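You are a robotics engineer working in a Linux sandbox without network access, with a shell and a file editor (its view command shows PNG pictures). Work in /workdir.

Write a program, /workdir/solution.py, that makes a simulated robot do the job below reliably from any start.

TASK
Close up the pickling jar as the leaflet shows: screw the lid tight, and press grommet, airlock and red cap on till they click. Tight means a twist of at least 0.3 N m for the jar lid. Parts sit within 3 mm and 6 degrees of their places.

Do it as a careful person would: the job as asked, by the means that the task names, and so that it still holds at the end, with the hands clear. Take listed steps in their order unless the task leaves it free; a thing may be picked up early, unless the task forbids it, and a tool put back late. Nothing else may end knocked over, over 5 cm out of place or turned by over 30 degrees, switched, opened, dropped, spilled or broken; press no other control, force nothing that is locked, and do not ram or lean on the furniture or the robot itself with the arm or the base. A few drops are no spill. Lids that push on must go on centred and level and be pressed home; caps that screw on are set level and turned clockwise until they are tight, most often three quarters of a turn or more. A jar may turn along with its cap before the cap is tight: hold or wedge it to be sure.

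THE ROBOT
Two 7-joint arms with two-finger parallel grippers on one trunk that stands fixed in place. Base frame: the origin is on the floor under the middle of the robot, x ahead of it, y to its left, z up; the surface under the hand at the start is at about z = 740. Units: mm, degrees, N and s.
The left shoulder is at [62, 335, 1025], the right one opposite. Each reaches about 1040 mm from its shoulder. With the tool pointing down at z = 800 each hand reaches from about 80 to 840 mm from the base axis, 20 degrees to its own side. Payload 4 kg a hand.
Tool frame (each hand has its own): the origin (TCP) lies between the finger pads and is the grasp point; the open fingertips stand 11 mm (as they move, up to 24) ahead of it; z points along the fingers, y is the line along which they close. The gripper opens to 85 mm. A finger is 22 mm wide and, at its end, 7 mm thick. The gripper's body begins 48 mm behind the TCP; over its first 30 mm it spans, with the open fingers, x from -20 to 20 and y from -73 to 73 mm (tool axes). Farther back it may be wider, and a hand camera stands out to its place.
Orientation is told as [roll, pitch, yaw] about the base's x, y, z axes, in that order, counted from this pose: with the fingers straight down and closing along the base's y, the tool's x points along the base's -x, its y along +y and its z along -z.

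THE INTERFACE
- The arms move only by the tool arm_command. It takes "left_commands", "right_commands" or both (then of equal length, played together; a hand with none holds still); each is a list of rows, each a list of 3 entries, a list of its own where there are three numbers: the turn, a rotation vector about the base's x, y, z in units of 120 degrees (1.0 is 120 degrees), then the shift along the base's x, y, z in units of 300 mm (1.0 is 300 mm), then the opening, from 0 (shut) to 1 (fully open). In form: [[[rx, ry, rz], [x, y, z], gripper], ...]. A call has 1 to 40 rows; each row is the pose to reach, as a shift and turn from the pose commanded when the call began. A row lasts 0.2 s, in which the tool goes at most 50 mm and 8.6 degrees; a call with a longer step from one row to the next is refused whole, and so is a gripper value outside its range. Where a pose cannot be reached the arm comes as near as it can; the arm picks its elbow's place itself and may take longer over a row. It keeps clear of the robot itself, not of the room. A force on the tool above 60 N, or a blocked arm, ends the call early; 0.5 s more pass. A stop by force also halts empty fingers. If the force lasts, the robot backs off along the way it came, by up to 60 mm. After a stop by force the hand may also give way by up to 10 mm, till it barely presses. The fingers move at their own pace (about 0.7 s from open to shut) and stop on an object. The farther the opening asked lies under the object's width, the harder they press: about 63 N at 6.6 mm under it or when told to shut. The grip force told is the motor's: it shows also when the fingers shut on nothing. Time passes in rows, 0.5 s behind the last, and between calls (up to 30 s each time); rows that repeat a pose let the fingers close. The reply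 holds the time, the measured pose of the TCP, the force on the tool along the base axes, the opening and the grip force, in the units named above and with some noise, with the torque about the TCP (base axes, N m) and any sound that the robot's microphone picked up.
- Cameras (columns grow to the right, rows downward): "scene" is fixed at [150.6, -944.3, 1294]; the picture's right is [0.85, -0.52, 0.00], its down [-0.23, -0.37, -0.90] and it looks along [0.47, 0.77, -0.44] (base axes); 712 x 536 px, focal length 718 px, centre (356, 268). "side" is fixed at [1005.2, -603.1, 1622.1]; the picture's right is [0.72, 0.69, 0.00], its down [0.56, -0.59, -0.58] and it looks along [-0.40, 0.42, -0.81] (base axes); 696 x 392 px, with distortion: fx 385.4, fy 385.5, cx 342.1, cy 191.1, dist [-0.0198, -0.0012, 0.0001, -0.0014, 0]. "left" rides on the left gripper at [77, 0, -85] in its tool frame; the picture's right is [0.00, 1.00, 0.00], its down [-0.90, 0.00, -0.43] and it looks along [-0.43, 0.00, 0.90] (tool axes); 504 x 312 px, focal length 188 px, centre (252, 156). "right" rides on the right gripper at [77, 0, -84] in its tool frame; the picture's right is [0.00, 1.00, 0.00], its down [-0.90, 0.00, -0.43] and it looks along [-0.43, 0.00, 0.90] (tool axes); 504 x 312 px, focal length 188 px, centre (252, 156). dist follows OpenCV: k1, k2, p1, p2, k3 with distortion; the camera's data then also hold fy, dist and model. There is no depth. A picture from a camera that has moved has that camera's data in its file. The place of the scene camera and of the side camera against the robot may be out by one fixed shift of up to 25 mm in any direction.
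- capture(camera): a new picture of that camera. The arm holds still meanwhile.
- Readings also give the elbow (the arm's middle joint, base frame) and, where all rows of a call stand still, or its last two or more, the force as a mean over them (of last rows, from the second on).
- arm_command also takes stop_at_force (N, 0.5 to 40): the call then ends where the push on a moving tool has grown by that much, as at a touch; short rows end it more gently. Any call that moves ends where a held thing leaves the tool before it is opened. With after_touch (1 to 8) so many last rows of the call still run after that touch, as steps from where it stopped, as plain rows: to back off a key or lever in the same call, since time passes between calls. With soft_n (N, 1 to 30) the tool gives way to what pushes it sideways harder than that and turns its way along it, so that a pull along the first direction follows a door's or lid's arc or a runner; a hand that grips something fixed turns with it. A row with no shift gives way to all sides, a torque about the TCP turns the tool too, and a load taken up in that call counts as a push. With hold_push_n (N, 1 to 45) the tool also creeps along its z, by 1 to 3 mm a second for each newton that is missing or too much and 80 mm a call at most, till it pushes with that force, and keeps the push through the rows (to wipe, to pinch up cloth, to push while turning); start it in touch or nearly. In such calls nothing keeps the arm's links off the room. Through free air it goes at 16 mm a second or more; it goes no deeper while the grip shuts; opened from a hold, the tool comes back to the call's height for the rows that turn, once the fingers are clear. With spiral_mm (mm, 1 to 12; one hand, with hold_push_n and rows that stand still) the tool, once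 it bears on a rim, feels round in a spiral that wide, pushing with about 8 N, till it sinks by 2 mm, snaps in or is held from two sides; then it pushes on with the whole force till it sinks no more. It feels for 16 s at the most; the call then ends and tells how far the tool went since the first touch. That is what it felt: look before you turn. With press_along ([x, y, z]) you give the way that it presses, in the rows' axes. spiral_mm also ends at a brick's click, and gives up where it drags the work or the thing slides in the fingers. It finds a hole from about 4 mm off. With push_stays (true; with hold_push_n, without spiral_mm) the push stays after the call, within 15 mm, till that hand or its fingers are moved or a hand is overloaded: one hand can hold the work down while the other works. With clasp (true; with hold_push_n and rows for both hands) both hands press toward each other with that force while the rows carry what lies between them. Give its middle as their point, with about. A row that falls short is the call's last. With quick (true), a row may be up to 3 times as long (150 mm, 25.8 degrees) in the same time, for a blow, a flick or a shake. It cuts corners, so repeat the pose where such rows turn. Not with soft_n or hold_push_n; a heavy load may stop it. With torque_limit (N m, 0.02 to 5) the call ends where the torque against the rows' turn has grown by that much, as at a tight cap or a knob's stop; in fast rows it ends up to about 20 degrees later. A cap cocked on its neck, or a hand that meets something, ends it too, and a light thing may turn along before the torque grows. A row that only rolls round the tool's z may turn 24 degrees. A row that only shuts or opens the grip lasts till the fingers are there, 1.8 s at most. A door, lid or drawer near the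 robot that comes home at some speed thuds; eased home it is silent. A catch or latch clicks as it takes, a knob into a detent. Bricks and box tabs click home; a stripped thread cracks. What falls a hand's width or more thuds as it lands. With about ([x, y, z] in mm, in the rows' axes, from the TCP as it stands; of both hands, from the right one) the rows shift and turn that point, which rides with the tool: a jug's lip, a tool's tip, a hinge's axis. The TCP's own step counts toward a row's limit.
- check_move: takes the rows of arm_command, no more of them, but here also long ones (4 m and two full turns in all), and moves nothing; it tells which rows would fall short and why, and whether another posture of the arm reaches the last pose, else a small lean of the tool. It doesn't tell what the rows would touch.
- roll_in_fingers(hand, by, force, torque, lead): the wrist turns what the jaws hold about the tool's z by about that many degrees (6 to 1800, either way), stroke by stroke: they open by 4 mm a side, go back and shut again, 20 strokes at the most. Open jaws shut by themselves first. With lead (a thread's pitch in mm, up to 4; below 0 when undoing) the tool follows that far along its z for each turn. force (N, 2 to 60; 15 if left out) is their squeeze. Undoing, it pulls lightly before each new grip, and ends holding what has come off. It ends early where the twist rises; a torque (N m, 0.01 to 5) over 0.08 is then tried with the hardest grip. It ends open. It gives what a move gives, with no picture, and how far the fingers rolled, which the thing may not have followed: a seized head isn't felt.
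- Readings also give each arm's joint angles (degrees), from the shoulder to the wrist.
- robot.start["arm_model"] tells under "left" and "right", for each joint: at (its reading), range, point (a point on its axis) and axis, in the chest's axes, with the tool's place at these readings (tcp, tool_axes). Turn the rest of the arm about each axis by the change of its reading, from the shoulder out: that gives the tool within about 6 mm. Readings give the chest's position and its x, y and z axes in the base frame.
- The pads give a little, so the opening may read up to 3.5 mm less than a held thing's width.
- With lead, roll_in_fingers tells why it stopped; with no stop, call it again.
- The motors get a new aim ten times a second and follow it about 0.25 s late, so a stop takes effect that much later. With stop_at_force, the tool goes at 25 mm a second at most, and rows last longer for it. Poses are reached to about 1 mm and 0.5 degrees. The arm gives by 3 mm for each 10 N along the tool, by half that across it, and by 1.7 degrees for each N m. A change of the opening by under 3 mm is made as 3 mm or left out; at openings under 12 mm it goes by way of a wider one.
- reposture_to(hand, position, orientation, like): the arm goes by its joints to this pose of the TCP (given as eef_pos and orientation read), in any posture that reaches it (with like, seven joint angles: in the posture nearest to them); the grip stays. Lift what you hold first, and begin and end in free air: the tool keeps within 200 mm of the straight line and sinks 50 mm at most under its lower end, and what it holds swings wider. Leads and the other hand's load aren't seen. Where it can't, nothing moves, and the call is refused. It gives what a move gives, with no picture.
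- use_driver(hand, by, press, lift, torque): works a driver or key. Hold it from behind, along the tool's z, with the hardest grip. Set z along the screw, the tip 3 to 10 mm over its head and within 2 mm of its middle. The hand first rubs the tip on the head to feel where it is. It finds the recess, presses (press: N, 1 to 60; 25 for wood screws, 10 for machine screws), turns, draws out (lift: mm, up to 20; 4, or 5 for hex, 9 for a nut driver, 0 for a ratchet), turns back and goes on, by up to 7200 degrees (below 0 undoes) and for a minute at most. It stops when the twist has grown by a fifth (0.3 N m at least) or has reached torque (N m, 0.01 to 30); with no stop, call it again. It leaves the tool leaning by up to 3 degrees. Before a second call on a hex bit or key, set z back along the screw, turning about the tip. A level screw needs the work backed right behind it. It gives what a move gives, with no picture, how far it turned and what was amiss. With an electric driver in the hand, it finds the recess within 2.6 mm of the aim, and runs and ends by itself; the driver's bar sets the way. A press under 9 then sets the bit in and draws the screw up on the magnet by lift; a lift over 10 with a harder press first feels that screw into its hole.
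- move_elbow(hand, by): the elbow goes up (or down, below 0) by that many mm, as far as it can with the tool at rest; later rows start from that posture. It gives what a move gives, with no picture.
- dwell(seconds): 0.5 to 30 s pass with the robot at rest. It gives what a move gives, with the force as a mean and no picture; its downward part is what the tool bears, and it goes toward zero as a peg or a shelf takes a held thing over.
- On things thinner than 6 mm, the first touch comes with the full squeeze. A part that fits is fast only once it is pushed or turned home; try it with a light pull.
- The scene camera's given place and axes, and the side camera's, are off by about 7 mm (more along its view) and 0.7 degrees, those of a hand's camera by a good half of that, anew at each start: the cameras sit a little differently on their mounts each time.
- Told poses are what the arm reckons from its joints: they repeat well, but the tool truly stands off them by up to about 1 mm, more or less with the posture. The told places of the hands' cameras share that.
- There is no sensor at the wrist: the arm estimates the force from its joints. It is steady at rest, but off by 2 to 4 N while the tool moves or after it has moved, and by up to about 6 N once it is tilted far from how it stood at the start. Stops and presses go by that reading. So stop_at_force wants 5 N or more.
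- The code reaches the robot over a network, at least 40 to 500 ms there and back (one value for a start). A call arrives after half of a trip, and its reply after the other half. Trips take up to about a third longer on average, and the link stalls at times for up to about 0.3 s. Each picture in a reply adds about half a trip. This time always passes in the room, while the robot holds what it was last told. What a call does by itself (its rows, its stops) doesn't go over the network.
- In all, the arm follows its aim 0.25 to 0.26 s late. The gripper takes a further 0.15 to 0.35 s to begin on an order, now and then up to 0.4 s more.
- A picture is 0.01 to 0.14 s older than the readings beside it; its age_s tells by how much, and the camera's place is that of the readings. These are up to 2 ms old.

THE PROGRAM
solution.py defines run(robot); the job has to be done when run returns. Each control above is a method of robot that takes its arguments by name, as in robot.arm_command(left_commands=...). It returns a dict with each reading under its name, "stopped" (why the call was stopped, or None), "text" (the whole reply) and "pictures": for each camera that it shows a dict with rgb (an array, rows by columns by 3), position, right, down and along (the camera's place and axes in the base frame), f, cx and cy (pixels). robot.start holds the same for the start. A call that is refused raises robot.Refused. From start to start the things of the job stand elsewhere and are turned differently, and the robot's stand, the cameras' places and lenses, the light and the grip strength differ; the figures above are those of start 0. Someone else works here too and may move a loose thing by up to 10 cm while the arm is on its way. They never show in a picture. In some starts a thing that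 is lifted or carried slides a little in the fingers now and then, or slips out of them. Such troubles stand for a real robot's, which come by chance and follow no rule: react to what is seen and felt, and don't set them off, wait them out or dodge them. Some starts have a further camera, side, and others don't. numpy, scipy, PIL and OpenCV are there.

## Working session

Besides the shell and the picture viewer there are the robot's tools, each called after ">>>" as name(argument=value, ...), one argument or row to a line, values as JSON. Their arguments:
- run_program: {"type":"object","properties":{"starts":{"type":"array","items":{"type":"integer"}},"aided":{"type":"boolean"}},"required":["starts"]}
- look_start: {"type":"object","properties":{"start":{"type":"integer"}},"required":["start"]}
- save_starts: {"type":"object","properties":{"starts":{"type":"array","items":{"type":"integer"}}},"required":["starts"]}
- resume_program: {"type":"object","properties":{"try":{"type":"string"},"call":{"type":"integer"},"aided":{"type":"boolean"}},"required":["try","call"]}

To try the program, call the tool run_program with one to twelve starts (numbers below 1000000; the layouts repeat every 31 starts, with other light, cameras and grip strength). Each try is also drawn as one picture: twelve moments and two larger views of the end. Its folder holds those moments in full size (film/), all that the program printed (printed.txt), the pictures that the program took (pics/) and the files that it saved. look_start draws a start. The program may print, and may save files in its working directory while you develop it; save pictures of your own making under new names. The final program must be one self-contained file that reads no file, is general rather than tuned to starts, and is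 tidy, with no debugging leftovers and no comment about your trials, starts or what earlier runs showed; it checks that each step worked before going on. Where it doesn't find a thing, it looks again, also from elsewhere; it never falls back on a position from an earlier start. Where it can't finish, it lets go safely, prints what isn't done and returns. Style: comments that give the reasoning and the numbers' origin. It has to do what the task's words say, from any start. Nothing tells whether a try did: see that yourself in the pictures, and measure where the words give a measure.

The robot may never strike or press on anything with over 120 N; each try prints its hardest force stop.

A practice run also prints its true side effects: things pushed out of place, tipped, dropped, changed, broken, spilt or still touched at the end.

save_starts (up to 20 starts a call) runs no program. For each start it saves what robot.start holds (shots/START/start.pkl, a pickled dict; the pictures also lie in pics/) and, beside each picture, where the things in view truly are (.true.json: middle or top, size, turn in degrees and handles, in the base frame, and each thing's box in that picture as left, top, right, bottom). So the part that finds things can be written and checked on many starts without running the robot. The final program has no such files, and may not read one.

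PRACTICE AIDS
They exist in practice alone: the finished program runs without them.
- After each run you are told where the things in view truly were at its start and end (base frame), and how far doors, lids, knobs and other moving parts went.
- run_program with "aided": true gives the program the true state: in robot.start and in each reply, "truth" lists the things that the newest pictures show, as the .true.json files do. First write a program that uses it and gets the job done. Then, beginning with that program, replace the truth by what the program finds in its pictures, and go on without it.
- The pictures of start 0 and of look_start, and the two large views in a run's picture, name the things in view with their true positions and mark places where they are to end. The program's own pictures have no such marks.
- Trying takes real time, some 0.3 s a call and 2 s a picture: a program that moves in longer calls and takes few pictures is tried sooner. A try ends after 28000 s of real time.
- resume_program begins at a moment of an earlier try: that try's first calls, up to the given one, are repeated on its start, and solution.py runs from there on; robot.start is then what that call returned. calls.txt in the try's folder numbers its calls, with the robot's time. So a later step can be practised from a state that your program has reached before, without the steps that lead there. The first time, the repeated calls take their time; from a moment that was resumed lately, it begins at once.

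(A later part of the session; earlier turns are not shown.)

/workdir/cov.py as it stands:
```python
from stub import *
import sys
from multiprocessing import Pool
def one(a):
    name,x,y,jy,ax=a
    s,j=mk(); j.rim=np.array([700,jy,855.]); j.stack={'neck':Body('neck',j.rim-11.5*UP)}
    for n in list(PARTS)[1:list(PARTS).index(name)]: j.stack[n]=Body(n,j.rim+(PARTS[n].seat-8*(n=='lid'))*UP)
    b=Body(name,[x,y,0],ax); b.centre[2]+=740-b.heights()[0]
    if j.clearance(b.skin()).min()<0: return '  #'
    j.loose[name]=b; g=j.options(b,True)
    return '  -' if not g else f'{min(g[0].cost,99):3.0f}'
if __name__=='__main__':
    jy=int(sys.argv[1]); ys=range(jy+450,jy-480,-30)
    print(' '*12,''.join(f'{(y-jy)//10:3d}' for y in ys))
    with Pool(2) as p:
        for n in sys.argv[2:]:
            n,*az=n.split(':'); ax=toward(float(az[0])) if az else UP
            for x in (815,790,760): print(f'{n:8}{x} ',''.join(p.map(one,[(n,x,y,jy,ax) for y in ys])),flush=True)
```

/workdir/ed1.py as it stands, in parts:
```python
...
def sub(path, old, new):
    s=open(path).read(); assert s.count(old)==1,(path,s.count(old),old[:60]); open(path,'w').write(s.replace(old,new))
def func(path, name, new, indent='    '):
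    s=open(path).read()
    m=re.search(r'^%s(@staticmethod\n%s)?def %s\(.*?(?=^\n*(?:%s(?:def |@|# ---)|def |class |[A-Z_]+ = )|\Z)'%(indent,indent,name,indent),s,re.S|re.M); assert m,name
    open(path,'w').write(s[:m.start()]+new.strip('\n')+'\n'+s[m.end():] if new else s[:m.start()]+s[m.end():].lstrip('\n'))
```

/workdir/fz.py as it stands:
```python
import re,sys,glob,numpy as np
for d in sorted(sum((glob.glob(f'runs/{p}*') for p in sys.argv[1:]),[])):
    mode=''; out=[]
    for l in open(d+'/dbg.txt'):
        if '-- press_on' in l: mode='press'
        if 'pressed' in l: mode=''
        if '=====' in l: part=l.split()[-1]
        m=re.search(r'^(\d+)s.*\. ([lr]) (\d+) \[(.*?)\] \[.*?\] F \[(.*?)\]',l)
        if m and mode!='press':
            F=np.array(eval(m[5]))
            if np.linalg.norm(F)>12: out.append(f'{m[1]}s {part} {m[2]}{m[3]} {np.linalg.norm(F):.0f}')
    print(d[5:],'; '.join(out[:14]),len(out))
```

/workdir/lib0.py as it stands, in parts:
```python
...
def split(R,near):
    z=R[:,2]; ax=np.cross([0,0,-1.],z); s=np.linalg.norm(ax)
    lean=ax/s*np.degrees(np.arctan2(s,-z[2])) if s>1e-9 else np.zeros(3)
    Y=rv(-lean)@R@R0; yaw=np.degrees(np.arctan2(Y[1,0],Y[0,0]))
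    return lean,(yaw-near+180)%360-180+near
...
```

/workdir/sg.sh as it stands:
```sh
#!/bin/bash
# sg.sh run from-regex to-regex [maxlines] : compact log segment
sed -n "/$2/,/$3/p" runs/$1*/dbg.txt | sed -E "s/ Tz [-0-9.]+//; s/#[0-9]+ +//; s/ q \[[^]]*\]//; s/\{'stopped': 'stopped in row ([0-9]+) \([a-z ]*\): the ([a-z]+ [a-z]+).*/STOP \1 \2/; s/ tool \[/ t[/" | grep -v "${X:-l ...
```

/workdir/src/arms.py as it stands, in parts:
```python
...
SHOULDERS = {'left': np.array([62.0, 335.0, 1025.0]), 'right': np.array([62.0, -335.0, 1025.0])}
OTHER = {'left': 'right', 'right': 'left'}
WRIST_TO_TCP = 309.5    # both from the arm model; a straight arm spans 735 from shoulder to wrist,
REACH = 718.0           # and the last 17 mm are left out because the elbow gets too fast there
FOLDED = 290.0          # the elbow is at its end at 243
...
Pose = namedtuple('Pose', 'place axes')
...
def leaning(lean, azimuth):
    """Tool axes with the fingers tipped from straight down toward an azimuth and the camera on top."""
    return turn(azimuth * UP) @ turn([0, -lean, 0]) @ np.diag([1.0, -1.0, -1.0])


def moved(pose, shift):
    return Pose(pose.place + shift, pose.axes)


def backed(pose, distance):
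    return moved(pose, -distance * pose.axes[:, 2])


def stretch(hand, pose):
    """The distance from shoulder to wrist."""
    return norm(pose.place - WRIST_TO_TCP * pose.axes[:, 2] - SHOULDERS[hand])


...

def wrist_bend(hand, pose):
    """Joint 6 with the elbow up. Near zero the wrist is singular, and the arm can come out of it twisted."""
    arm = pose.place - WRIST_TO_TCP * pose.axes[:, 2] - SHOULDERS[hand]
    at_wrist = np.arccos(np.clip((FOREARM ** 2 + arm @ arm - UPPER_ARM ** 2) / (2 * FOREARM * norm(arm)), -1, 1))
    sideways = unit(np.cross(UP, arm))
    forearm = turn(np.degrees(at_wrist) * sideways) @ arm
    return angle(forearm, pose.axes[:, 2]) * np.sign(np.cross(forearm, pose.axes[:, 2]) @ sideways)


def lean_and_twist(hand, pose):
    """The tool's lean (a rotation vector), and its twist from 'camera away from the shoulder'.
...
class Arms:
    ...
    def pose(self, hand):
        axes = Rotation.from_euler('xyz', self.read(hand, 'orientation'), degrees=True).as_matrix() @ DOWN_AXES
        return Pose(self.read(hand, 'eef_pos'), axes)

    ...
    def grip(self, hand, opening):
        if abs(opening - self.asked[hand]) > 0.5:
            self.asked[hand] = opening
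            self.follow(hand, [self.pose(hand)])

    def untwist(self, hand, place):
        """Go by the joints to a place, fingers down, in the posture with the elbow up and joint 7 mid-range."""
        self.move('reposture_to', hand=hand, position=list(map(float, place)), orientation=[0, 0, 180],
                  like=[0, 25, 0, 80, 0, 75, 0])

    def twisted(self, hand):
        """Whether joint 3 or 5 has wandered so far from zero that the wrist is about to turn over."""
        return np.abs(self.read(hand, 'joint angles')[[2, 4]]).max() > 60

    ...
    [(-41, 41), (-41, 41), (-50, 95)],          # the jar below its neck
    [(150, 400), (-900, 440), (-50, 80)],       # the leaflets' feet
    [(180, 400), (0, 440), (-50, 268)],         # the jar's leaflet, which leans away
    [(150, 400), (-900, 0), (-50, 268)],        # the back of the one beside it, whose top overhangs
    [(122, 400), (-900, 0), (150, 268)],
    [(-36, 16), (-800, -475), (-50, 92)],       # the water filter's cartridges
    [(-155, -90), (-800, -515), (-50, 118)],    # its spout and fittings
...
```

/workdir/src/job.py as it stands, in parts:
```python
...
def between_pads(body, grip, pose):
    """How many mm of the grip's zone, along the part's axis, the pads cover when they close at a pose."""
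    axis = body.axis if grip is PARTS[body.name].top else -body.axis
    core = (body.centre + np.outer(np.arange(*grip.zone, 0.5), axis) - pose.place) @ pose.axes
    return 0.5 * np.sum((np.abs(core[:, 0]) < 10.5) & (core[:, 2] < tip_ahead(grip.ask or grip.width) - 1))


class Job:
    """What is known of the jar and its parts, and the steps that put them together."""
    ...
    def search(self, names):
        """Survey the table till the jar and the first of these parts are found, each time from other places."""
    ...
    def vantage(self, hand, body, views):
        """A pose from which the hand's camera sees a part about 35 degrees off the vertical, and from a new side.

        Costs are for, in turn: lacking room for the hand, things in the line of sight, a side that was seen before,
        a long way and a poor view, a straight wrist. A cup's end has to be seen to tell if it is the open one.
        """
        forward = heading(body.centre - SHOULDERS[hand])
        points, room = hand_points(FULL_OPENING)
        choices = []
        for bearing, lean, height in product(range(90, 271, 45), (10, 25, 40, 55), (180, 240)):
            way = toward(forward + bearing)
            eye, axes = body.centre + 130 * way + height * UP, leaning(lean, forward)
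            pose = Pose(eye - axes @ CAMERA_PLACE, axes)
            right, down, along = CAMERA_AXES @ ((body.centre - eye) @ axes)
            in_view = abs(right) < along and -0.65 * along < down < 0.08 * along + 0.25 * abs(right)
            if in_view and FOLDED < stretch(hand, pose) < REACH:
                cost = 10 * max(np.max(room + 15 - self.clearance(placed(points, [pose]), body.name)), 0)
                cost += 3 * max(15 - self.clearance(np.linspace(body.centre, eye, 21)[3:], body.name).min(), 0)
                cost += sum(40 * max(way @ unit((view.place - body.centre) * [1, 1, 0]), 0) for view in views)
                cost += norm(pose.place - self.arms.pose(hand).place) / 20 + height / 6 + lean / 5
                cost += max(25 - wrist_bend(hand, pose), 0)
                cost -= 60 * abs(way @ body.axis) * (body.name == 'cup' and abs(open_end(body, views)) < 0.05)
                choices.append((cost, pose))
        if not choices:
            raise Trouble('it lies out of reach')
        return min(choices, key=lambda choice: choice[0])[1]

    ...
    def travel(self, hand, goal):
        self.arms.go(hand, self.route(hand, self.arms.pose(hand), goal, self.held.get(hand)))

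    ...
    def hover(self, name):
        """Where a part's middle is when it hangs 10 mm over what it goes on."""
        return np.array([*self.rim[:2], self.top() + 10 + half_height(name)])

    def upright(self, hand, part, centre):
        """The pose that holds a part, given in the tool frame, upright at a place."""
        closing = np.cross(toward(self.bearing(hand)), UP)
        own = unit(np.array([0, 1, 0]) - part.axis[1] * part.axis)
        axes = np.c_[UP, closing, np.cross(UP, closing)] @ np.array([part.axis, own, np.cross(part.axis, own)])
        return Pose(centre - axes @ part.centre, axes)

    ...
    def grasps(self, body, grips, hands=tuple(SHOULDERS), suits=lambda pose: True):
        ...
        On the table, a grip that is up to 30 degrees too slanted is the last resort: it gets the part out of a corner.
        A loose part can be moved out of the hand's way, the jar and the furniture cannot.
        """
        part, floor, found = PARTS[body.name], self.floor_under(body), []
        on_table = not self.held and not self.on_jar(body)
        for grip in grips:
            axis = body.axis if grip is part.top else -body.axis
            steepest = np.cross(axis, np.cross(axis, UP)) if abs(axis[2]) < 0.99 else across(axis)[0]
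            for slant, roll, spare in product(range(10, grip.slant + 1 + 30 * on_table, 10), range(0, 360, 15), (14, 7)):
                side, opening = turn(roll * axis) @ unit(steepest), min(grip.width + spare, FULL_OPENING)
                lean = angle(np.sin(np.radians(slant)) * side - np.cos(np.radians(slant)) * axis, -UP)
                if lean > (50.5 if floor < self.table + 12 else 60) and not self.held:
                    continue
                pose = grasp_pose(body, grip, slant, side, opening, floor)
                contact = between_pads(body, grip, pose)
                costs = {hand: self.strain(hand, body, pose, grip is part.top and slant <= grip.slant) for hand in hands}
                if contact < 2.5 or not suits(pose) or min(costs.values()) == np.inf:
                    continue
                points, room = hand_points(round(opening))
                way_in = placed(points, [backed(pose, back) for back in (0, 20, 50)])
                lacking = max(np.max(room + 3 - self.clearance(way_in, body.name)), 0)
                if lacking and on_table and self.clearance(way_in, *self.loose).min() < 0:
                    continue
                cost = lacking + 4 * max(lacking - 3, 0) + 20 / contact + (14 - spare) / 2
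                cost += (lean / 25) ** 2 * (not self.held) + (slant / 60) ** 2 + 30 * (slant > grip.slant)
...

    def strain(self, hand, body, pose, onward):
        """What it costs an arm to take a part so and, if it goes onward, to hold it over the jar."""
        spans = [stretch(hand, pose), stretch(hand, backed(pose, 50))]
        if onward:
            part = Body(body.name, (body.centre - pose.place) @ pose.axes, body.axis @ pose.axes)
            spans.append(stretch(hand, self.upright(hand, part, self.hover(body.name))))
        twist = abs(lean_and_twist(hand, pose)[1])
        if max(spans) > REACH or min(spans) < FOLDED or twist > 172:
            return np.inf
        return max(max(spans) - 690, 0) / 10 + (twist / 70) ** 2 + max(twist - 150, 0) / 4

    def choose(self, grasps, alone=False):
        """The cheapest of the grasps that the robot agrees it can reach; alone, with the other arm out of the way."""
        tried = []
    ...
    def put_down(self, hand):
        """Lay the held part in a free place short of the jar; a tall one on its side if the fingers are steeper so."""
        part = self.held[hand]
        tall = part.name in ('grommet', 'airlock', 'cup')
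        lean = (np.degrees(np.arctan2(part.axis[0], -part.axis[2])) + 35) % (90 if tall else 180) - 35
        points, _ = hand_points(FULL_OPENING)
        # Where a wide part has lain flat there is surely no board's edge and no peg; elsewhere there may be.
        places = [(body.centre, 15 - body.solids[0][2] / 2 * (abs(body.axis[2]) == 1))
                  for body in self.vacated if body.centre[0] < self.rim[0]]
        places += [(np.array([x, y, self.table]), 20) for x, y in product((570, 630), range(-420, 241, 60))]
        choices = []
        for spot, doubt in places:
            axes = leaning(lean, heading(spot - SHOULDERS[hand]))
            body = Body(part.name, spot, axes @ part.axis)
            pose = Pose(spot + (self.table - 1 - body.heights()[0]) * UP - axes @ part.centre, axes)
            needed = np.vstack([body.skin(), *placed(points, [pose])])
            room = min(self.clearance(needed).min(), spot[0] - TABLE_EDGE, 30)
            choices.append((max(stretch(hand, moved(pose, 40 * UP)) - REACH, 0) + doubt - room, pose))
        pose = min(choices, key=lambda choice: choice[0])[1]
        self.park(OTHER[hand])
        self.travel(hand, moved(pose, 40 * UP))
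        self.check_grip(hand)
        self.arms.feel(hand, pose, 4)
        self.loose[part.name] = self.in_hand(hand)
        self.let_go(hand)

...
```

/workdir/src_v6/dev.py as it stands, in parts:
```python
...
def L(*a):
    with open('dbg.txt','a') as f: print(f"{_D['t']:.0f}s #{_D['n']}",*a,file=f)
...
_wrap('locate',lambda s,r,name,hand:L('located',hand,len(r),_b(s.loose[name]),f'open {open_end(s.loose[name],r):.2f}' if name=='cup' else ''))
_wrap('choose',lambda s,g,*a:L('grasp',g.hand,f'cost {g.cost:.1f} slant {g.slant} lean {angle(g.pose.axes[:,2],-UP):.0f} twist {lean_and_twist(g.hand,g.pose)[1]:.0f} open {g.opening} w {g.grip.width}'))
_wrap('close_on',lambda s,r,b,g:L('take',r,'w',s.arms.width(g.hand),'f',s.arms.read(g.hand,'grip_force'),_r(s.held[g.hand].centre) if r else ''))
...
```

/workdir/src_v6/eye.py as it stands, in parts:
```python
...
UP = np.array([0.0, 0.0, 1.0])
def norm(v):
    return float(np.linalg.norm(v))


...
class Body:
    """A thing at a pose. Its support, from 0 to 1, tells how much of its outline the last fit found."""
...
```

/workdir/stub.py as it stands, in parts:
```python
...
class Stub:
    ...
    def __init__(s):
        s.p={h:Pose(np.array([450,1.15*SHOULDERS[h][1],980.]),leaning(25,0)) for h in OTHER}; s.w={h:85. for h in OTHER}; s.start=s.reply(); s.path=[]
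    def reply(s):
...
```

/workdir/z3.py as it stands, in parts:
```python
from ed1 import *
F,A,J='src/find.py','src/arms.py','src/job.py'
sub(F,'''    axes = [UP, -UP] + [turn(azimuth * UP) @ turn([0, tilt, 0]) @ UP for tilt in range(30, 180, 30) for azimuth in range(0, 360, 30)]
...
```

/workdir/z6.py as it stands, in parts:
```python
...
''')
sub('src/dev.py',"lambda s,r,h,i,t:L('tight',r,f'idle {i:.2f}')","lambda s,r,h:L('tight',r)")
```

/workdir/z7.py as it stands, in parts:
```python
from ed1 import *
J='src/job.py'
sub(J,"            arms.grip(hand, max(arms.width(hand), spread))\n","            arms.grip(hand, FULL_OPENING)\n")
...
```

```bash
cd /workdir && python - <<'E'
from ed1 import *
J='src/job.py'; A='src/arms.py'
sub(A,"""    [(150, 400), (-900, 440), (-50, 80)],       # the leaflets' feet
    [(180, 400), (0, 440), (-50, 268)],         # the jar's leaflet, which leans away
    [(150, 400), (-900, 0), (-50, 268)],        # the back of the one beside it, whose top overhangs
    [(122, 400), (-900, 0), (150, 268)],
""","""    [(150, 400), (5, 440), (-50, 80)],          # the jar's leaflet, which leans away
    [(180, 400), (5, 440), (80, 268)],
    [(150, 400), (-900, -88), (-50, 268)],      # the leaflets to its right, from the nearer one's first strut on
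    [(155, 400), (-88, 5), (200, 268)],         # that one's top, which overhangs
""")
sub(J,"""            for slant, roll, spare in product(range(10, grip.slant + 1 + 30 * on_table, 10), range(0, 360, 15), (14, 7)):
""","""            slants = range(10, grip.slant + 30 * on_table + 1, 10)
            for slant, roll, spare in product(slants, range(0, 360, 15), (14, 7)):
""")
sub(J,"""                contact = between_pads(body, grip, pose)
                costs = {hand: self.strain(hand, body, pose, grip is part.top and slant <= grip.slant) for hand in hands}
""","""                contact, onward = between_pads(body, grip, pose), grip is part.top and slant <= grip.slant
                costs = {hand: self.strain(hand, body, pose, onward) for hand in hands}
""")
E
sed -i 's/range(jy+450,jy-480,-30)/range(jy+160,jy-200,-20)/; s/(815,790,760)/(830,810,790,770)/' cov.py; time python cov.py -200 weight gasket lid grommet cup cap airlock:0  airlock:90 cup:0 cup:90 grommet:0 grommet:90;  time python cov.py -100 weight gasket lid grommet cup cap
```

```text
              16 14 12 10  8  6  4  2  0 -2 -4 -6 -8-10-12-14-16-18
weight  830    #  #  #  #  #  #  #  #  # 31 31 25  #  #  #  #  #  #
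weight  810    4  4  4  5  5 10 17 46 51 51 15  9  7  6  6  6  6  6
weight  790    3  3  3  4  6 10 41 59  - 89 24  8  5  5  4  4  4  4
weight  770    3  3  3  3  6  #  #  #  #  #  #  #  5  3  3  3  3  3
gasket  830    #  #  #  #  #  #  #  #  # 52 41  -  #  #  #  #  #  #
gasket  810    7  7  8  9 37 46  - 52 34 37 33 39 39 38 20 10  8  8
gasket  790    6  6  7  8 35 53 53 50 56 46 23  8 19  7  5  5  5  5
gasket  770    6  6  6  8  #  #  #  #  #  #  #  #  #  6  5  5  5  5
lid     830    #  #  #  #  #  #  #  #  #  - 54 33  #  #  #  #  #  #
lid     810    4  4  4  4  5 31 35 46  -  - 41 31  7  5  5  5  5  5
lid     790    3  3  3  3  5 22  #  #  #  #  # 12  5  4  4  4  4  4
lid     770    3  3  3  3  #  #  #  #  #  #  #  #  #  3  3  3  3  3
grommet 830    7  7  7 14 26 52 52  - 49 41 35 28 50 14  8  8  8  8
grommet 810    6  6  6  6  7 10 14 48 54 59 14 11  8  7  7  7  7  7
grommet 790    5  5  5  5  7 13 26  -  -  - 24 11  6  7  6  6  6  6
grommet 770    5  5  5  4  9  -  -  -  -  -  -  -  7  4  5  5  5  4
cup     830    6  6  6  6 18 38 47  - 47 51 33 33 36 12  7  7  7  7
cup     810    5  5  5  5  5  9 13 42 46 55 13  9  7  6  6  6  6  6
cup     790    4  4  4  4  5  8 12  -  -  - 11  7  5  5  5  5  5  5
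cup     770    4  4  4  3  6  -  -  -  -  -  -  8  5  3  4  4  4  4
cap     830    7  7  7 28 54  -  -  -  - 55  - 36  -  - 38 38 38 38
cap     810    6  6  6  7  8 50 59  -  -  - 58 45  9  8  7  7  7  7
cap     790    5  5  5  6 19 45  -  -  -  -  - 60 13  7  6  6  6  6
cap     770    5  5  5  4 16  #  #  #  #  #  #  #  8  4  5  5  5  4
airlock 830    #  #  #  #  #  #  #  #  #  -  - 58  #  #  #  #  #  #
airlock 810   36 36 36 37 37 46 75 49 67  - 93 93 92 39 38 38 38 38
airlock 790    5  5  5  6  5  #  #  #  #  #  #  # 47 37 36 36 36 36
airlock 770    5  5  5  5 15  #  #  #  #  #  #  # 15  6  6  6  6  6
airlock 830    -  -  -  -  -  - 77 64 46 23 21 20 32 69 69 69 69 69
airlock 810    6  6  6 10 11 13 18 26 88 84 44 26 40 18 16 13  8  6
airlock 790    5  5  5  5  5 10 35 79 43 38 36 45 25  7  6  6  6  5
airlock 770    5  5  5  5  4  #  #  #  #  #  #  #  #  8  7  6  6  5
cup     830   39 39 39 41 41 82  -  -  -  -  - 87 87 87 87 87 87 87
cup     810   37 37 37 37 39 61  -  -  -  -  -  - 80 41 38 38 38 38
cup     790   36 36 36 36 37 54 85  -  -  -  - 71 55 40 38 38 38 38
cup     770    7  6  9  8 34  #  #  #  #  #  #  # 64 39 37 37 37 37
cup     830    -  -  -  -  -  -  -  - 20 53 16 19 13  -  -  -  -  -
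cup     810   18 18 16 15 14 14 19  -  - 76 61 52 20 17 14 15 15 15
cup     790    6  6  6  6  7  9 43  -  -  - 65 53 40 30  8  7  7  6
cup     770    6  6  6  6  8 13  -  -  -  -  -  8 41  9  9  7  7  6
grommet 830   46 46 47 56 96  -  -  -  -  -  -  -  -  -  -  -  -  -
grommet 810   84 84 84 84 86 85 87  -  -  -  -  -  -  -  -  -  -  -
grommet 790   37 37 37 38 37 57 87  -  -  -  -  -  -  -  -  -  -  -
grommet 770   36 36 37 37 61  - 68  -  -  -  -  - 61 39 39 39 39 39
grommet 830    -  -  -  -  -  -  -  -  - 60 37 30 30  -  -  -  -  -
grommet 810   54 53 51 50 49 24 23  -  -  - 69 49 43 16 19 22 22 22
grommet 790   10 37 37  9  8  7 59  -  -  -  - 72 65 39 38 38 38 15
grommet 770    9  9  8  7  6 37  -  -  -  -  -  - 43 40 39 38 32 10
              16 14 12 10  8  6  4  2  0 -2 -4 -6 -8-10-12-14-16-18
weight  830    #  #  #  #  #  #  #  #  # 31 31 25  #  #  #  #  #  #
weight  810    4  4  4  4  4  8 14 50 51 51 15  9  6  6  6  6  6  6
weight  790    3  3  3  4  4  9 24 89  - 89 23  7  5  5  4  4  4  4
weight  770    3  3  3  3  6  #  #  #  #  #  #  #  5  3  3  3  3  3
gasket  830    #  #  #  #  #  #  #  #  # 52 41  -  #  #  #  #  #  #
gasket  810    6  7  7  7  8 44 76 52 33 37 33 39 39 38 21 10  8  8
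gasket  790    6  6  6  8 42  - 55 50 56 46 23  8 19  7  7  6  6  5
gasket  770    6  6  6  7  #  #  #  #  #  #  #  #  #  6  5  5  5  5
lid     830    #  #  #  #  #  #  #  #  #  - 54 33  #  #  #  #  #  #
lid     810    4  4  4  4  5 31 36 51  -  - 41 31  7  5  5  5  5  5
lid     790    3  3  3  3  4 12  #  #  #  #  # 12  4  4  4  4  4  4
lid     770    3  3  3  3  #  #  #  #  #  #  #  #  #  2  3  3  3  3
grommet 830    7  7  7 14 26 53 52  - 49 41 35 28 50 14  8  8  8  8
grommet 810    6  6  6  6  6 10 14 59 54 58 14 11  8  7  7  7  7  7
grommet 790    5  5  5  5  6 11 24  -  -  - 24 11  6  6  6  6  6  6
grommet 770    5  5  5  5  9  -  -  -  -  -  -  -  7  4  4  4  4  4
cup     830    6  6  6  6 18 38 47  - 46 51 33 33 36 12  7  7  7  7
cup     810    5  5  5  5  5  9 13 42 46 55 13  9  7  6  6  6  6  6
cup     790    5  5  5  5  5  7 10  -  -  - 11  7  5  5  5  5  5  5
cup     770    5  4  4  5  5 15  -  -  -  -  -  8  5  3  4  4  4  4
cap     830    7  7  7 28 54  -  -  -  - 54  - 36  -  - 38 38 38 38
cap     810    6  6  6  6  8 49 80  -  -  - 58 45  9  8  7  7  7  7
cap     790    6  6  6  6 12 60  -  -  -  -  - 60 13  7  6  6  6  6
cap     770    6  5  6  6 15  #  #  #  #  #  #  #  9  4  4  4  4  4
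real	2m18.157s
user	4m14.472s
sys	0m0.161s

real	1m25.358s
user	2m41.010s
sys	0m0.050s
```

```bash
cd /workdir && python fz.py 021 | head -30; W=170 ./sg.sh 021_start43616 '^30[0-9]s' '^33[0-9]s' 40
```

```text
021_start154074  0
021_start271958  0
021_start43616 320s grommet l11 32 1
021_start498904  0
021_start589073  0
021_start601934  0
021_start6662  0
021_start679495  0
021_start780479 157s gasket r11 14; 158s gasket r3 33; 163s gasket r2 17; 165s gasket r8 29; 167s gasket r2 26; 196s gasket r11 17; 197s gasket r3 29; 202s gasket r2 18; 204s gasket r8 30; 206s gasket r3 29; 218s gasket r2 15; 248s gasket r11 14; 250s gasket r3 31; 254s gasket r2 14 25
021_start812085  0
021_start841141  0
021_start88060  0
301s . r 14 [450.0,-385.6,980.2] [-0.3,24.9,179.9] F [-1.1,0.1,-0.9] w 85.2 0.0 
306s . r 0 [450.1,-384.7,980.1] [0.0,-0.2,179.8] F [-0.8,-1.1,-0.4] w 85.2 0.1 
306s -- untwist right
311s . l 22 [449.9,385.0,980.2] [0.0,24.9,-179.8] F [0.7,0.3,-1.2] w 85.2 0.2 
316s . l 20 [545.1,-160.6,821.7] [-0.1,25.2,126.5] F [-1.1,-1.3,-1.5] w 85.2 0.1 
320s . l 11 [422.0,-335.4,831.8] [1.2,12.8,131.0] F [-16.5,27.1,-6.6] w 85.2 0.0 
320s located left 2 grommet [547.3,-316.2,750.2] tilt 74.6 sup 0.48 
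320s . check ['row 5, 6, 7, 8, 9, 10, 11, 12, 13, 14, 15, 16, 17, 18, 19, 20, 21, 22, 23, 24, 25, 26, 27, 28, 29, 30 (row 5: the arm would meet the other arm; short ']
320s . check ['row 8, 9, 10, 11, 12, 13, 14, 15, 16, 17, 18, 19, 20, 21, 22, 23 (row 8: the arm would meet the other arm; short by 6.0 mm and 8.0 degrees; another po']
320s grasp left cost 59.1 slant 40 lean 35 twist -127 open 37 w 23
325s . l 8 [370.8,-297.1,824.9] [-1.8,21.8,120.6] F [-1.5,-0.4,-1.0] w 85.2 0.1 
328s . l 11 [538.4,-181.8,822.6] [-0.2,25.2,125.0] F [-2.1,2.2,-2.3] w 85.2 0.1 
328s located left 2 cup [536.3,-338.4,750.4] tilt 90.0 sup 0.61 open 0.12
328s grasp left cost 12.9 slant 80 lean 18 twist -131 open 35 w 21
336s . l 23 [508.1,-316.4,818.2] [-15.1,-9.7,-5.1] F [-2.8,0.5,-1.1] w 35.3 0.0 
```

```bash
cd /workdir && W=170 ./sg.sh 021_start154074 '===== cap' 'cpu' 110 | grep -v '^.*\. [lr] [0-9][0-9] ' | cut -c1-150
```

```text
644s ===== cap
660s located right 2 cap [611.8,-294.5,750.5] tilt 16.8 sup 0.64 
660s grasp right cost 4.8 slant 10 lean 27 twist 6 open 55 w 41
664s . r 9 [582.1,-294.3,814.2] [5.1,26.1,-168.9] F [0.9,3.4,-1.4] w 54.8 0.1 
666s . r 2 [586.3,-295.1,805.5] [4.4,26.4,-168.7] F [1.2,3.4,-1.3] w 54.8 0.2 
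669s . r 9 [603.9,-294.2,768.9] [4.4,26.3,-169.3] F [0.7,3.0,0.0] w 54.8 0.1 
671s . r 1 [604.1,-294.8,769.2] [4.0,26.1,-169.4] F [0.5,2.8,0.1] w 40.3 33.9 
671s take True w 40.3 f 33.9 [-1.4,-0.0,20.2]
680s refit 2 cap [660.2,-120.3,970.2] tilt 0.3 sup 0.55 t[-1.1,-0.0,20.6] 9.6
684s . r 7 [698.5,-101.0,975.6] [0.0,9.7,-151.6] F [1.6,1.0,-1.1] w 40.3 33.3 
684s refit 2 cap [700.7,-99.8,955.7] tilt 0.6 sup 0.62 t[-0.9,-0.0,20.0] 9.1
687s . r 2 [698.3,-100.0,971.1] [0.1,9.2,-152.1] F [0.7,2.2,-0.7] w 40.3 34.1 
689s . r 2 [698.4,-99.8,970.0] [0.1,9.2,-152.1] F [0.7,1.6,-0.5] w 40.3 33.4 
691s . r 6 [698.6,-100.7,959.0] [-0.2,9.0,-152.1] F [1.5,1.1,1.5] w 40.3 33.7 
691s set_in cap gap 0.9 F [1.5,1.1,1.5]
692s . r 1 [698.8,-100.7,956.8] [-0.2,8.8,-152.1] F [1.3,2.1,-0.6] w 53.6 0.0 
694s . r 5 [693.7,-103.9,1011.8] [-0.2,8.8,-152.1] F [1.5,0.1,-1.1] w 53.6 0.1 
694s inspect True cap [699.9,-99.7,938.8] tilt 0.9 sup 0.68 off [-0.1,-0.3,0.7]
694s -- press_on
699s . r 7 [697.1,-100.3,992.5] [0.2,6.0,-159.5] F [1.1,2.0,-1.0] w 0.0 26.4 
703s . r 2 [697.8,-100.0,969.0] [0.3,6.2,-160.0] F [-1.6,0.0,5.5] w 0.0 23.9 
705s . r 3 [697.8,-99.9,969.0] [0.3,6.2,-160.0] F [-1.6,0.2,5.5] w 0.0 23.9 
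706s . r 3 [697.8,-100.0,968.9] [0.3,6.2,-159.9] F [-2.6,0.2,7.9] w 0.0 24.2 
708s . r 3 [698.2,-100.2,968.6] [0.3,6.3,-159.9] F [-3.2,0.1,11.2] w 0.0 24.1 
710s . r 3 [697.4,-100.1,968.0] [0.3,6.5,-159.9] F [-2.0,-0.2,13.4] w 0.0 24.0 
711s . r 3 [697.6,-100.2,967.8] [0.3,6.5,-160.0] F [-3.8,-0.5,16.5] w 0.0 24.0 
713s . r 3 [697.4,-100.3,967.7] [0.3,6.4,-160.0] F [-2.1,0.1,19.8] w 0.0 23.8 
714s . r 3 [697.4,-100.3,967.6] [0.3,6.5,-160.0] F [-2.8,0.0,23.3] w 0.0 23.6 
716s . r 3 [697.4,-100.2,967.5] [0.3,6.6,-159.9] F [-3.9,-0.3,26.7] w 0.0 23.8 
718s . r 3 [697.5,-100.2,967.5] [0.4,6.3,-159.9] F [-3.1,1.2,30.3] w 0.0 24.2 
719s . r 3 [697.4,-100.3,967.4] [0.4,6.4,-159.9] F [-4.2,0.8,33.4] w 0.0 23.8 
721s . r 3 [697.4,-100.2,967.4] [0.5,6.5,-159.9] F [-4.3,-0.1,36.6] w 0.0 24.5 
722s . r 3 [697.6,-100.2,967.3] [0.1,6.4,-160.4] F [-3.9,-0.4,40.9] w 0.0 23.2 
724s . r 3 [697.4,-100.1,967.3] [0.3,6.7,-159.9] F [-3.8,-0.2,43.1] w 0.0 24.2 
726s . r 3 [698.3,-100.1,969.2] [0.3,6.8,-159.8] F [0.1,0.8,2.2] w 0.0 24.2 STOP 3 arm was
726s pressed 2 of 3
727s . r 3 [697.0,-100.1,995.3] [0.0,6.1,-159.9] F [1.2,1.1,-0.9] w 0.0 26.9 
729s . r 1 [697.0,-100.1,995.0] [0.0,6.1,-159.8] F [1.2,1.2,-0.9] w 50.0 0.0 
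729s inspect True lid [700.3,-99.2,860.5] tilt 0.0 sup 0.67 off [0.0,-0.0,-77.5]
729s -- lift_off
733s . r 6 [699.2,-100.3,998.0] [0.2,5.7,-159.8] F [1.9,2.2,-1.2] w 50.0 0.1 
733s grasp right cost 3.8 slant 10 lean 10 twist -5 open 55 w 41
737s . r 7 [689.4,-101.6,1006.6] [-0.2,10.2,-164.8] F [0.6,2.2,-1.1] w 54.8 0.0 
739s . r 2 [691.9,-101.6,997.6] [0.0,9.8,-165.3] F [0.4,2.1,0.7] w 54.8 0.0 
742s . r 8 [698.4,-100.0,959.5] [0.0,9.8,-164.8] F [1.9,2.8,-0.1] w 54.8 0.1 
744s . r 1 [698.1,-100.2,959.9] [-0.1,10.0,-164.8] F [1.6,2.5,-0.1] w 40.3 33.9 
744s take True w 40.3 f 33.9 [-1.5,-0.0,21.6]
746s . r 7 [698.7,-99.5,977.2] [-0.1,10.1,-164.8] F [0.7,3.4,-1.3] w 40.3 34.1 
748s . r 7 [658.1,-121.6,991.6] [0.1,10.1,-152.0] F [1.2,1.9,-0.3] w 40.3 33.9 
748s refit 2 cap [660.1,-120.6,970.2] tilt 0.6 sup 0.59 t[-1.6,-0.0,21.4] 9.5
752s . r 7 [699.0,-99.9,976.6] [0.1,9.4,-152.1] F [0.4,1.5,-0.5] w 40.3 33.8 
752s refit 2 cap [700.9,-98.9,955.8] tilt 0.5 sup 0.62 t[-1.3,-0.0,20.9] 8.9
755s . r 2 [698.6,-99.8,971.8] [0.2,8.9,-152.1] F [0.8,2.1,-0.9] w 40.3 33.9 
756s . r 2 [698.7,-100.5,971.9] [-0.4,8.8,-151.6] F [1.0,2.0,0.0] w 40.3 34.1 
759s . r 6 [698.9,-100.3,959.7] [0.2,9.1,-152.1] F [0.0,1.8,2.9] w 40.3 34.0 
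759s set_in cap gap 0.7 F [0.0,1.8,2.9]
760s . r 1 [698.7,-100.3,957.5] [0.2,9.1,-152.1] F [1.0,2.8,-0.6] w 53.6 0.0 
762s . r 5 [693.5,-102.5,1012.2] [0.2,9.2,-152.1] F [0.8,0.7,-1.5] w 53.6 0.0 
762s inspect True cap [700.0,-99.6,937.1] tilt 6.2 sup 0.62 off [-0.4,-0.5,-0.9]
762s -- press_on
767s . r 7 [699.0,-99.4,990.7] [-0.1,2.7,-159.8] F [1.4,2.1,-1.2] w 0.0 22.7 
771s . r 2 [698.9,-99.4,968.3] [0.4,3.1,-159.8] F [0.3,0.2,6.6] w 0.0 23.6 
773s . r 3 [699.0,-99.4,968.3] [0.4,3.1,-159.8] F [0.2,0.2,6.7] w 0.0 24.0 
774s . r 3 [699.2,-99.4,968.2] [0.4,3.1,-159.8] F [-0.3,0.0,9.3] w 0.0 23.8 
776s . r 3 [699.2,-99.4,968.1] [0.4,3.2,-159.8] F [-1.0,-0.3,12.8] w 0.0 23.7 
777s . r 3 [699.0,-99.5,967.7] [0.4,3.3,-159.8] F [-1.8,-0.7,16.3] w 0.0 23.9 
779s . r 3 [698.6,-99.7,967.1] [0.4,3.6,-159.8] F [-0.7,-0.2,18.8] w 0.0 24.1 
780s . r 3 [698.6,-99.7,967.0] [0.2,3.4,-159.8] F [-0.5,0.0,21.9] w 0.0 23.7 
782s . r 3 [698.8,-99.7,966.7] [0.2,3.4,-159.8] F [-1.1,-0.4,25.3] w 0.0 23.5 {'heard': 'snap'}
782s HEARD snap F [-1.1,-0.4,25.3]
784s . r 3 [699.1,-99.6,967.2] [0.4,2.9,-159.8] F [-0.7,0.9,5.0] w 0.0 23.7 
784s pressed 3 of 3
785s . r 3 [697.7,-101.0,990.9] [-0.2,3.2,-159.8] F [1.6,2.2,-1.0] w 0.0 22.0 
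787s . r 1 [697.8,-101.0,991.6] [-0.2,3.2,-159.8] F [1.7,2.2,-1.1] w 50.0 0.0 
796s cpu 24
```

```bash
cd /workdir && python - <<'E'
import glob,re
out={}
for f in sorted(glob.glob('runs/01[5-9]*/dbg.txt')+glob.glob('runs/02*/dbg.txt')):
    cur=None
    for l in open(f):
        m=re.search(r'===== (\w+)',l)
        if m: cur=m.group(1)
        m=re.search(r'HEARD (.*) F \[[^,]*,[^,]*,([^\]]*)\]',l)
        if m and 'snap' in m.group(1): out.setdefault(cur,[]).append(round(float(m.group(2))))
        if 'blocked' in l: print(f[5:-8],cur,l[:130].strip())
for k,v in out.items(): print(k,sorted(v))
E
grep -h "TROUBLE" runs/01[7-9]*/dbg.txt runs/02*/dbg.txt | sed 's/^[0-9]*s #[0-9]* //' | cut -c1-100 | sort | uniq -c | sort -rn
```

```text
018_start2044 airlock 436s #277   . l 2 [688.8,-142.3,953.2] [0.7,70.1,143.5] F [-3.0,-0.1,0.0] Tz 0.07 w 32.4 37.6 q [62,53,41,97,21,-39,-47] {'stopped
018_start2044 airlock 436s #277 TROUBLE in set_in a move of the left hand ended early (stopped in row 2 (left hand): the arm was blocked; the commanded
021_start154074 cap 726s #345   . r 3 [698.3,-100.1,969.2] [0.3,6.8,-159.8] F [0.1,0.8,2.2] Tz 0.02 w 0.0 24.2 q [22,51,6,41,-4,81,2] {'stopped': 'sto
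grommet [11, 12, 13, 13, 13, 14, 14, 14, 15, 15, 16, 17, 17, 18, 19, 19, 19, 19, 20, 20, 20, 20, 20, 22, 22, 22, 22, 22, 23, 24, 24, 24, 24, 24, 24, 25, 25, 25, 28, 28, 29, 29, 30, 30, 31, 33, 34]
airlock [1, 8, 9, 16, 17, 18, 19, 20, 21, 22, 22, 22, 22, 22, 23, 23, 24, 24, 24, 24, 25, 25, 25, 26, 27, 27, 27, 27, 28, 28, 28, 28, 28, 30, 30, 30, 31, 31, 31, 31, 32, 32, 32, 32, 32, 33, 33, 36]
cap [12, 13, 14, 14, 15, 15, 16, 16, 16, 17, 17, 17, 18, 18, 18, 18, 18, 18, 19, 19, 20, 20, 20, 21, 21, 21, 21, 21, 22, 22, 22, 24, 24, 24, 25, 25, 25, 26, 26, 30, 32]
     19 TROUBLE in locate it is not where it was seen 
     17 TROUBLE in refit it slipped out of the fingers 
     16 TROUBLE in search it is nowhere to be seen 
      6 TROUBLE in turn_lid it does not get tight 
      5 TROUBLE in take it moved while the hand was on its way 
      2 TROUBLE in close_on the fingers closed to 0 mm without it 
      1 TROUBLE in survey the robot refused a call (it found no way there; nothing moved) 
      1 TROUBLE in set_in it slipped out of the fingers 
      1 TROUBLE in set_in it is the wrong way up 
      1 TROUBLE in set_in a move of the left hand ended early (stopped in row 2 (left hand): the arm was blo
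      1 TROUBLE in refit the lid slipped out of the fingers 
      1 TROUBLE in refit the glass weight slipped out of the fingers 
      1 TROUBLE in refit the gasket slipped out of the fingers 
      1 TROUBLE in choose no grip on it can be reached 
```

```bash
cd /workdir && grep -n "def park" -A 16 src/job.py
```

```text
259:    def park(self, hand):
260-        """Off the table's front edge, on the hand's own side, where the other arm never comes."""
261-        home = Pose(np.array([450, 1.15 * SHOULDERS[hand][1], 980]), leaning(25, 0))
262-        if norm(self.arms.pose(hand).place - home.place) > 20:
263-            self.travel(hand, home)
264-        if self.arms.twisted(hand):
265-            try:
266-                self.arms.untwist(hand, home.place)
267-            except Trouble:
268-                # A way by the joints may hardly sink under its lower end, so there are more ways from higher up.
269-                self.travel(hand, moved(home, 120 * UP))
270-                self.arms.untwist(hand, home.place)
271-
272-    def bearing(self, hand):
273-        """The azimuth along which a hand comes to the jar: from its shoulder, but well to its own side."""
274-        side = np.sign(SHOULDERS[hand][1])
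275-        return -side * max(-side * heading(self.rim - SHOULDERS[hand]), 28)
```

```bash
cd /workdir && python - <<'E'
from ed1 import *
J='src/job.py'; A='src/arms.py'
sub(A,'''def wrist_bend(hand, pose):''','''def home(hand):
    """Where an idle hand waits: off the table's front edge, on its own side."""
    return Pose(np.array([390, 1.3 * SHOULDERS[hand][1], 980]), leaning(15, 0))


def allowed(hand, pose):
    """Whether the arm spans to a pose and is 200 mm from the idle hand there: either's camera stands out by 100."""
    own, idle = (np.linspace(end.place, backed(end, WRIST_TO_TCP).place, 7) for end in (pose, home(OTHER[hand])))
    return FOLDED < stretch(hand, pose) < REACH and np.linalg.norm(own[:, None] - idle, axis=-1).min() > 200


def wrist_bend(hand, pose):''')
func(J,'park','''
    def park(self, hand):
        """Take a hand home, and there undo any twist of its arm."""
        goal = home(hand)
        if norm(self.arms.pose(hand).place - goal.place) > 20:
            self.travel(hand, goal)
        if self.arms.twisted(hand):
            try:
                self.arms.untwist(hand, goal.place)
            except Trouble:
                # A way by the joints may hardly sink under its lower end, so there are more ways from higher up.
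                self.travel(hand, moved(goal, 120 * UP))
                self.arms.untwist(hand, goal.place)
''')
sub(J,"if in_view and FOLDED < stretch(hand, pose) < REACH:","if in_view and allowed(hand, pose):")
func(J,'strain','''
    def strain(self, hand, body, pose, onward):
        """What it costs an arm to take a part so and, if it goes onward, to hold it over the jar."""
        poses = [pose, backed(pose, 50)]
        if onward:
            part = Body(body.name, (body.centre - pose.place) @ pose.axes, body.axis @ pose.axes)
            poses.append(self.upright(hand, part, self.hover(body.name)))
        twist = abs(lean_and_twist(hand, pose)[1])
        if twist > 172 or not all(allowed(hand, each) for each in poses):
            return np.inf
        span = max(stretch(hand, each) for each in poses)
        return max(span - 690, 0) / 10 + (twist / 70) ** 2 + max(twist - 150, 0) / 4
''')
sub(J,"""            choices.append((max(stretch(hand, moved(pose, 40 * UP)) - REACH, 0) + doubt - room, pose))
""","""            way = norm(pose.place - self.arms.pose(hand).place)
            choices.append((100 * (not allowed(hand, moved(pose, 40 * UP))) + doubt - room + way / 100, pose))
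""")
sub('stub.py',"s.p={h:Pose(np.array([450,1.15*SHOULDERS[h][1],980.]),leaning(25,0)) for h in OTHER}","s.p={h:home(h) for h in OTHER}")
sub('src/dev.py',"lambda s,g,*a:L('grasp'","lambda s,g,*a:L('grasp'")
E
./mk.sh; python stub.py; cat src/drop.py; ls *.py | tr '\n' ' '
```

```text
1638 solution.py
weight right 10 taker slant 30 z [ 0.5  -0.86  0.08] x [ 0.87  0.5  -0.04] bend -90 gap 3.4 low 910 [ 0.5  -0.   -0.87]
weight right 10 taker slant 30 z [ 0.5  -0.86  0.08] x [ 0.87  0.5  -0.04] bend -90 gap 3.4 low 910 [ 0.5  -0.   -0.87]
gasket left 10 taker slant 10 z [0.17 0.98 0.09] x [ 0.98 -0.17 -0.02] bend -91 gap 2.2 low 886 [ 0.17 -0.   -0.98]
gasket right 10 taker slant 30 z [ 0.5  -0.86  0.08] x [ 0.87  0.5  -0.04] bend -88 gap 10.6 low 934 [ 0.5  -0.   -0.87]
lid right 10 taker slant 30 z [ 0.5  -0.86  0.08] x [ 0.87  0.5  -0.04] bend -90 gap 16.2 low 910 [ 0.5   0.   -0.87]
lid right 10 taker slant 30 z [ 0.5  -0.86  0.08] x [ 0.87  0.5  -0.04] bend -90 gap 16.2 low 910 [ 0.5   0.   -0.87]
grommet right 10 taker slant 30 z [ 0.5  -0.86  0.08] x [ 0.87  0.5  -0.04] bend -90 gap 1.5 low 910 [ 0.5   0.   -0.87]
grommet right 10 taker slant 30 z [ 0.5  -0.86  0.08] x [ 0.87  0.5  -0.04] bend -90 gap 1.5 low 910 [ 0.5  -0.   -0.87]
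airlock left 140 taker slant 10 z [0.17 0.34 0.93] x [ 0.98 -0.06 -0.16] bend -134 gap 1.3 low 832 [-0.17 -0.    0.98]
airlock right 140 taker slant 10 z [ 0.17 -0.34  0.93] x [ 0.98  0.06 -0.16] bend -134 gap 1.3 low 832 [-0.17  0.    0.98]
cup right 10 taker slant 30 z [ 0.5  -0.86  0.08] x [ 0.87  0.5  -0.04] bend -91 gap 11.8 low 910 [ 0.5  -0.   -0.87]
cup right 10 taker slant 30 z [ 0.5  -0.86  0.08] x [ 0.87  0.5  -0.04] bend -91 gap 11.8 low 910 [ 0.5   0.   -0.87]
cap right 10 taker slant 30 z [ 0.5  -0.86  0.08] x [ 0.87  0.5  -0.04] bend -90 gap 12.6 low 911 [ 0.5   0.   -0.87]
cap right 10 taker slant 30 z [ 0.5  -0.86  0.08] x [ 0.87  0.5  -0.04] bend -90 gap 12.6 low 911 [ 0.5  -0.   -0.87]
_DROPS={2031:dict(weight=(1,.5),airlock=(1,.9)),2032:dict(gasket=(1,.6),cup=(1,.6)),2034:dict(lid=(1,.6),cap=(1,.9)),2037:dict(grommet=(1,.6),weight=(2,1)),
2039:dict(airlock=(1,.5),gasket=(1,1)),2040:dict(cup=(1,1),lid=(1,1)),2042:dict(cap=(1,.5),grommet=(1,1)),2043:dict(weight=(1,1),grommet=(2,1),cap=(2,1)),2044:dict(gasket=(2,1),lid=(2,1),airlock=(2,1),cup=(2,1))}
_S=int(os.getcwd().split('start')[-1]) if 'start' in os.getcwd() else -1

# test hook: let a carried part go part-way along its n-th carry, as if it had slipped
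_DROP=dict(_DROPS.get(_S,{})); _tr=Job.travel; _N={}
def travel(self,hand,goal):
    n=self.held[hand].name if hand in self.held else None
    if n in _DROP:
        _N[n]=_N.get(n,0)+1
        if _N[n]==_DROP[n][0]:
            a=self.arms; rows=self.route(hand,a.pose(hand),goal,self.held[hand]); k=max(1,int(len(rows)*_DROP[n][1]))
            a.go(hand,rows[:k]); ask=a.asked[hand]; L('-- DROP',n,_r(self.in_hand(hand).centre))
            a.grip(hand,min(a.width(hand)+25,85)); a.grip(hand,ask); del _DROP[n]
    return _tr(self,hand,goal)
Job.travel=travel
ba.py c1.py c2.py c3.py c4.py cal.py cov.py cst.py dat.py e.py e2.py e3.py e4.py e5.py e6.py ed1.py fing.py fing2.py fz.py insp.py lf.py lf2.py lf3.py lg.py lib0.py mont.py o1.py o2.py o3.py ortho.py p1.py p2.py p3.py p4.py q1.py q2.py sl.py solution.py st1.py stub.py t1.py t10.py t11.py t12.py t13.py t14.py t15.py t16.py t17.py t18.py t19.py t2.py t3.py t4.py t5.py t6.py t7.py t8.py t9.py tab.py tq.py vlog.py z1.py z2.py z3.py z4.py z5.py z6.py z7.py 
```

```bash
cd /workdir && python - <<'E'
import random
random.seed(7)
st=[31*random.randrange(200,30000)+L for L in (8,10,12,13,14,15,16,17,22,18)]
print(st)
parts=[['weight','airlock'],['gasket','cup'],['lid','cap'],['gasket','airlock'],['weight','cap','grommet'],['lid','airlock']]
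open('src/reloc.py','w').write(f'''

_S=int(os.getcwd().split('start')[-1]) if 'start' in os.getcwd() else -1
_RE=set({dict(zip(st,parts))!r}.get(_S,[])); _op=Job.options; _pd=Job.put_down
def options(self,body,onward):
    g=_op(self,body,onward)
    return body.name in _RE and [x for x in g if x.slant>x.grip.slant and (x.slant>=50)] or g
def put_down(self,hand):
    _RE.discard(self.held[hand].name); return _pd(self,hand)
Job.options=options; Job.put_down=put_down
''')
E
grep -n "_wrap('choose'" src/dev.py; ./mk.sh dev reloc; cat o1.py | head -20; cat st1.py | head -30
```

```text
[335149, 159443, 407259, 667412, 55256, 79778, 840457, 550546, 101826, 377660]
54:_wrap('choose',lambda s,g,*a:L('grasp',g.hand,f'cost {g.cost:.1f} slant {g.slant} lean {angle(g.pose.axes[:,2],-UP):.0f} twist {lean_and_twist(g.hand,g.pose)[1]:.0f} open {g.opening} w {g.grip.width}'))
1724 solution.py
from cal import *
import time,sys
exec(open('src/arms.py').read()+open('src/job.py').read())
NM={'weight':'glass weight','gasket':'jar gasket','lid':'jar lid','grommet':'grommet','airlock':'airlock','cup':'float cup','cap':'airlock cap','neck':'pickling jar'}
class R: start={}
out={}
for s,l,mk in each():
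    es=[e for e in l if e['tag']=='survey']; T=alltruth(es); views=[mk(e) for e in es]
    j=Job(R); t0=time.time(); j.find_jar(views)
    line_=f"{s} L{int(s)%31} jar {np.round(j.rim-np.array(T['pickling jar']['centre'])-57.5*UP,1)} s{0}"
    for n in PARTS:
        b=j.find_part(n,views,WORK_AREA)
        if b is None: line_+=f' {n}:NONE'; continue
        j.loose[n]=b; t=T.get(NM[n])
        if t:
            e=norm(b.centre-t['centre']); a=angle(b.axis,UP)
            if e>5 or abs(a-t["tilt"])>30: line_+=f" {n}: e{e:.1f} tilt {a:.0f}/{t['tilt']} s{b.support:.2f}"
    print(line_,f'{time.time()-t0:.1f}s',flush=True)
    out[s]=(j.rim,j.table,{n:(b.centre,b.axis,b.support) for n,b in j.loose.items()})
pickle.dump(out,open('found.pkl','wb'))
import glob,re,collections,numpy as np
I=collections.defaultdict(list);R=collections.defaultdict(list)
for f in sorted(glob.glob('runs/01[6-8]*/dbg.txt')):
    for l in open(f):
        m=re.search(r'inspect (\w+) (\w+) \[(.*?)\] tilt (\S+) sup (\S+) ERR \[(.*?)\] ttilt (\S+) off \[(.*?)\]',l)
        if m:
            err=np.array(eval(m[6]));off=np.array(eval(m[8]))
            if np.linalg.norm(err)<5: I[m[2]].append((np.hypot(*off[:2]),off[2],float(m[4]),float(m[5].split('/')[0]),f[5:19],m[1],float(m[7])))
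        m=re.search(r'refit (\d) (\w+) \[(.*?)\] tilt (\S+) sup ([0-9.]+)\S* ERR \[(.*?)\]',l)
        if m:
            err=np.array(eval(m[6]))
            R[m[2]].append((float(m[5].split('/')[0]),np.linalg.norm(err),f[5:19]))
for n,v in I.items():
    a=np.array([x[:4] for x in v]); print(n,len(v),'lat',np.percentile(a[:,0],[50,90,100]).round(1),'z',np.percentile(a[:,1],[0,50,100]).round(1),'tilt',np.percentile(a[:,2],[50,90,100]).round(1),'sup',np.percentile(a[:,3],[0,10,50]).round(2), 'false',[(x[4],round(x[0],1),x[1],x[2],x[3]) for x in v if x[5]=='False'][:8])
for n,v in R.items():
    g=np.array([x[0] for x in v if x[1]<4]); b=[x for x in v if x[1]>=4 and '2044' not in x[2]]
    print(n,len(g),np.percentile(g,[0,2,10,50]).round(2),'bad',[(x[0],round(x[1],1),x[2]) for x in b][:10])
```

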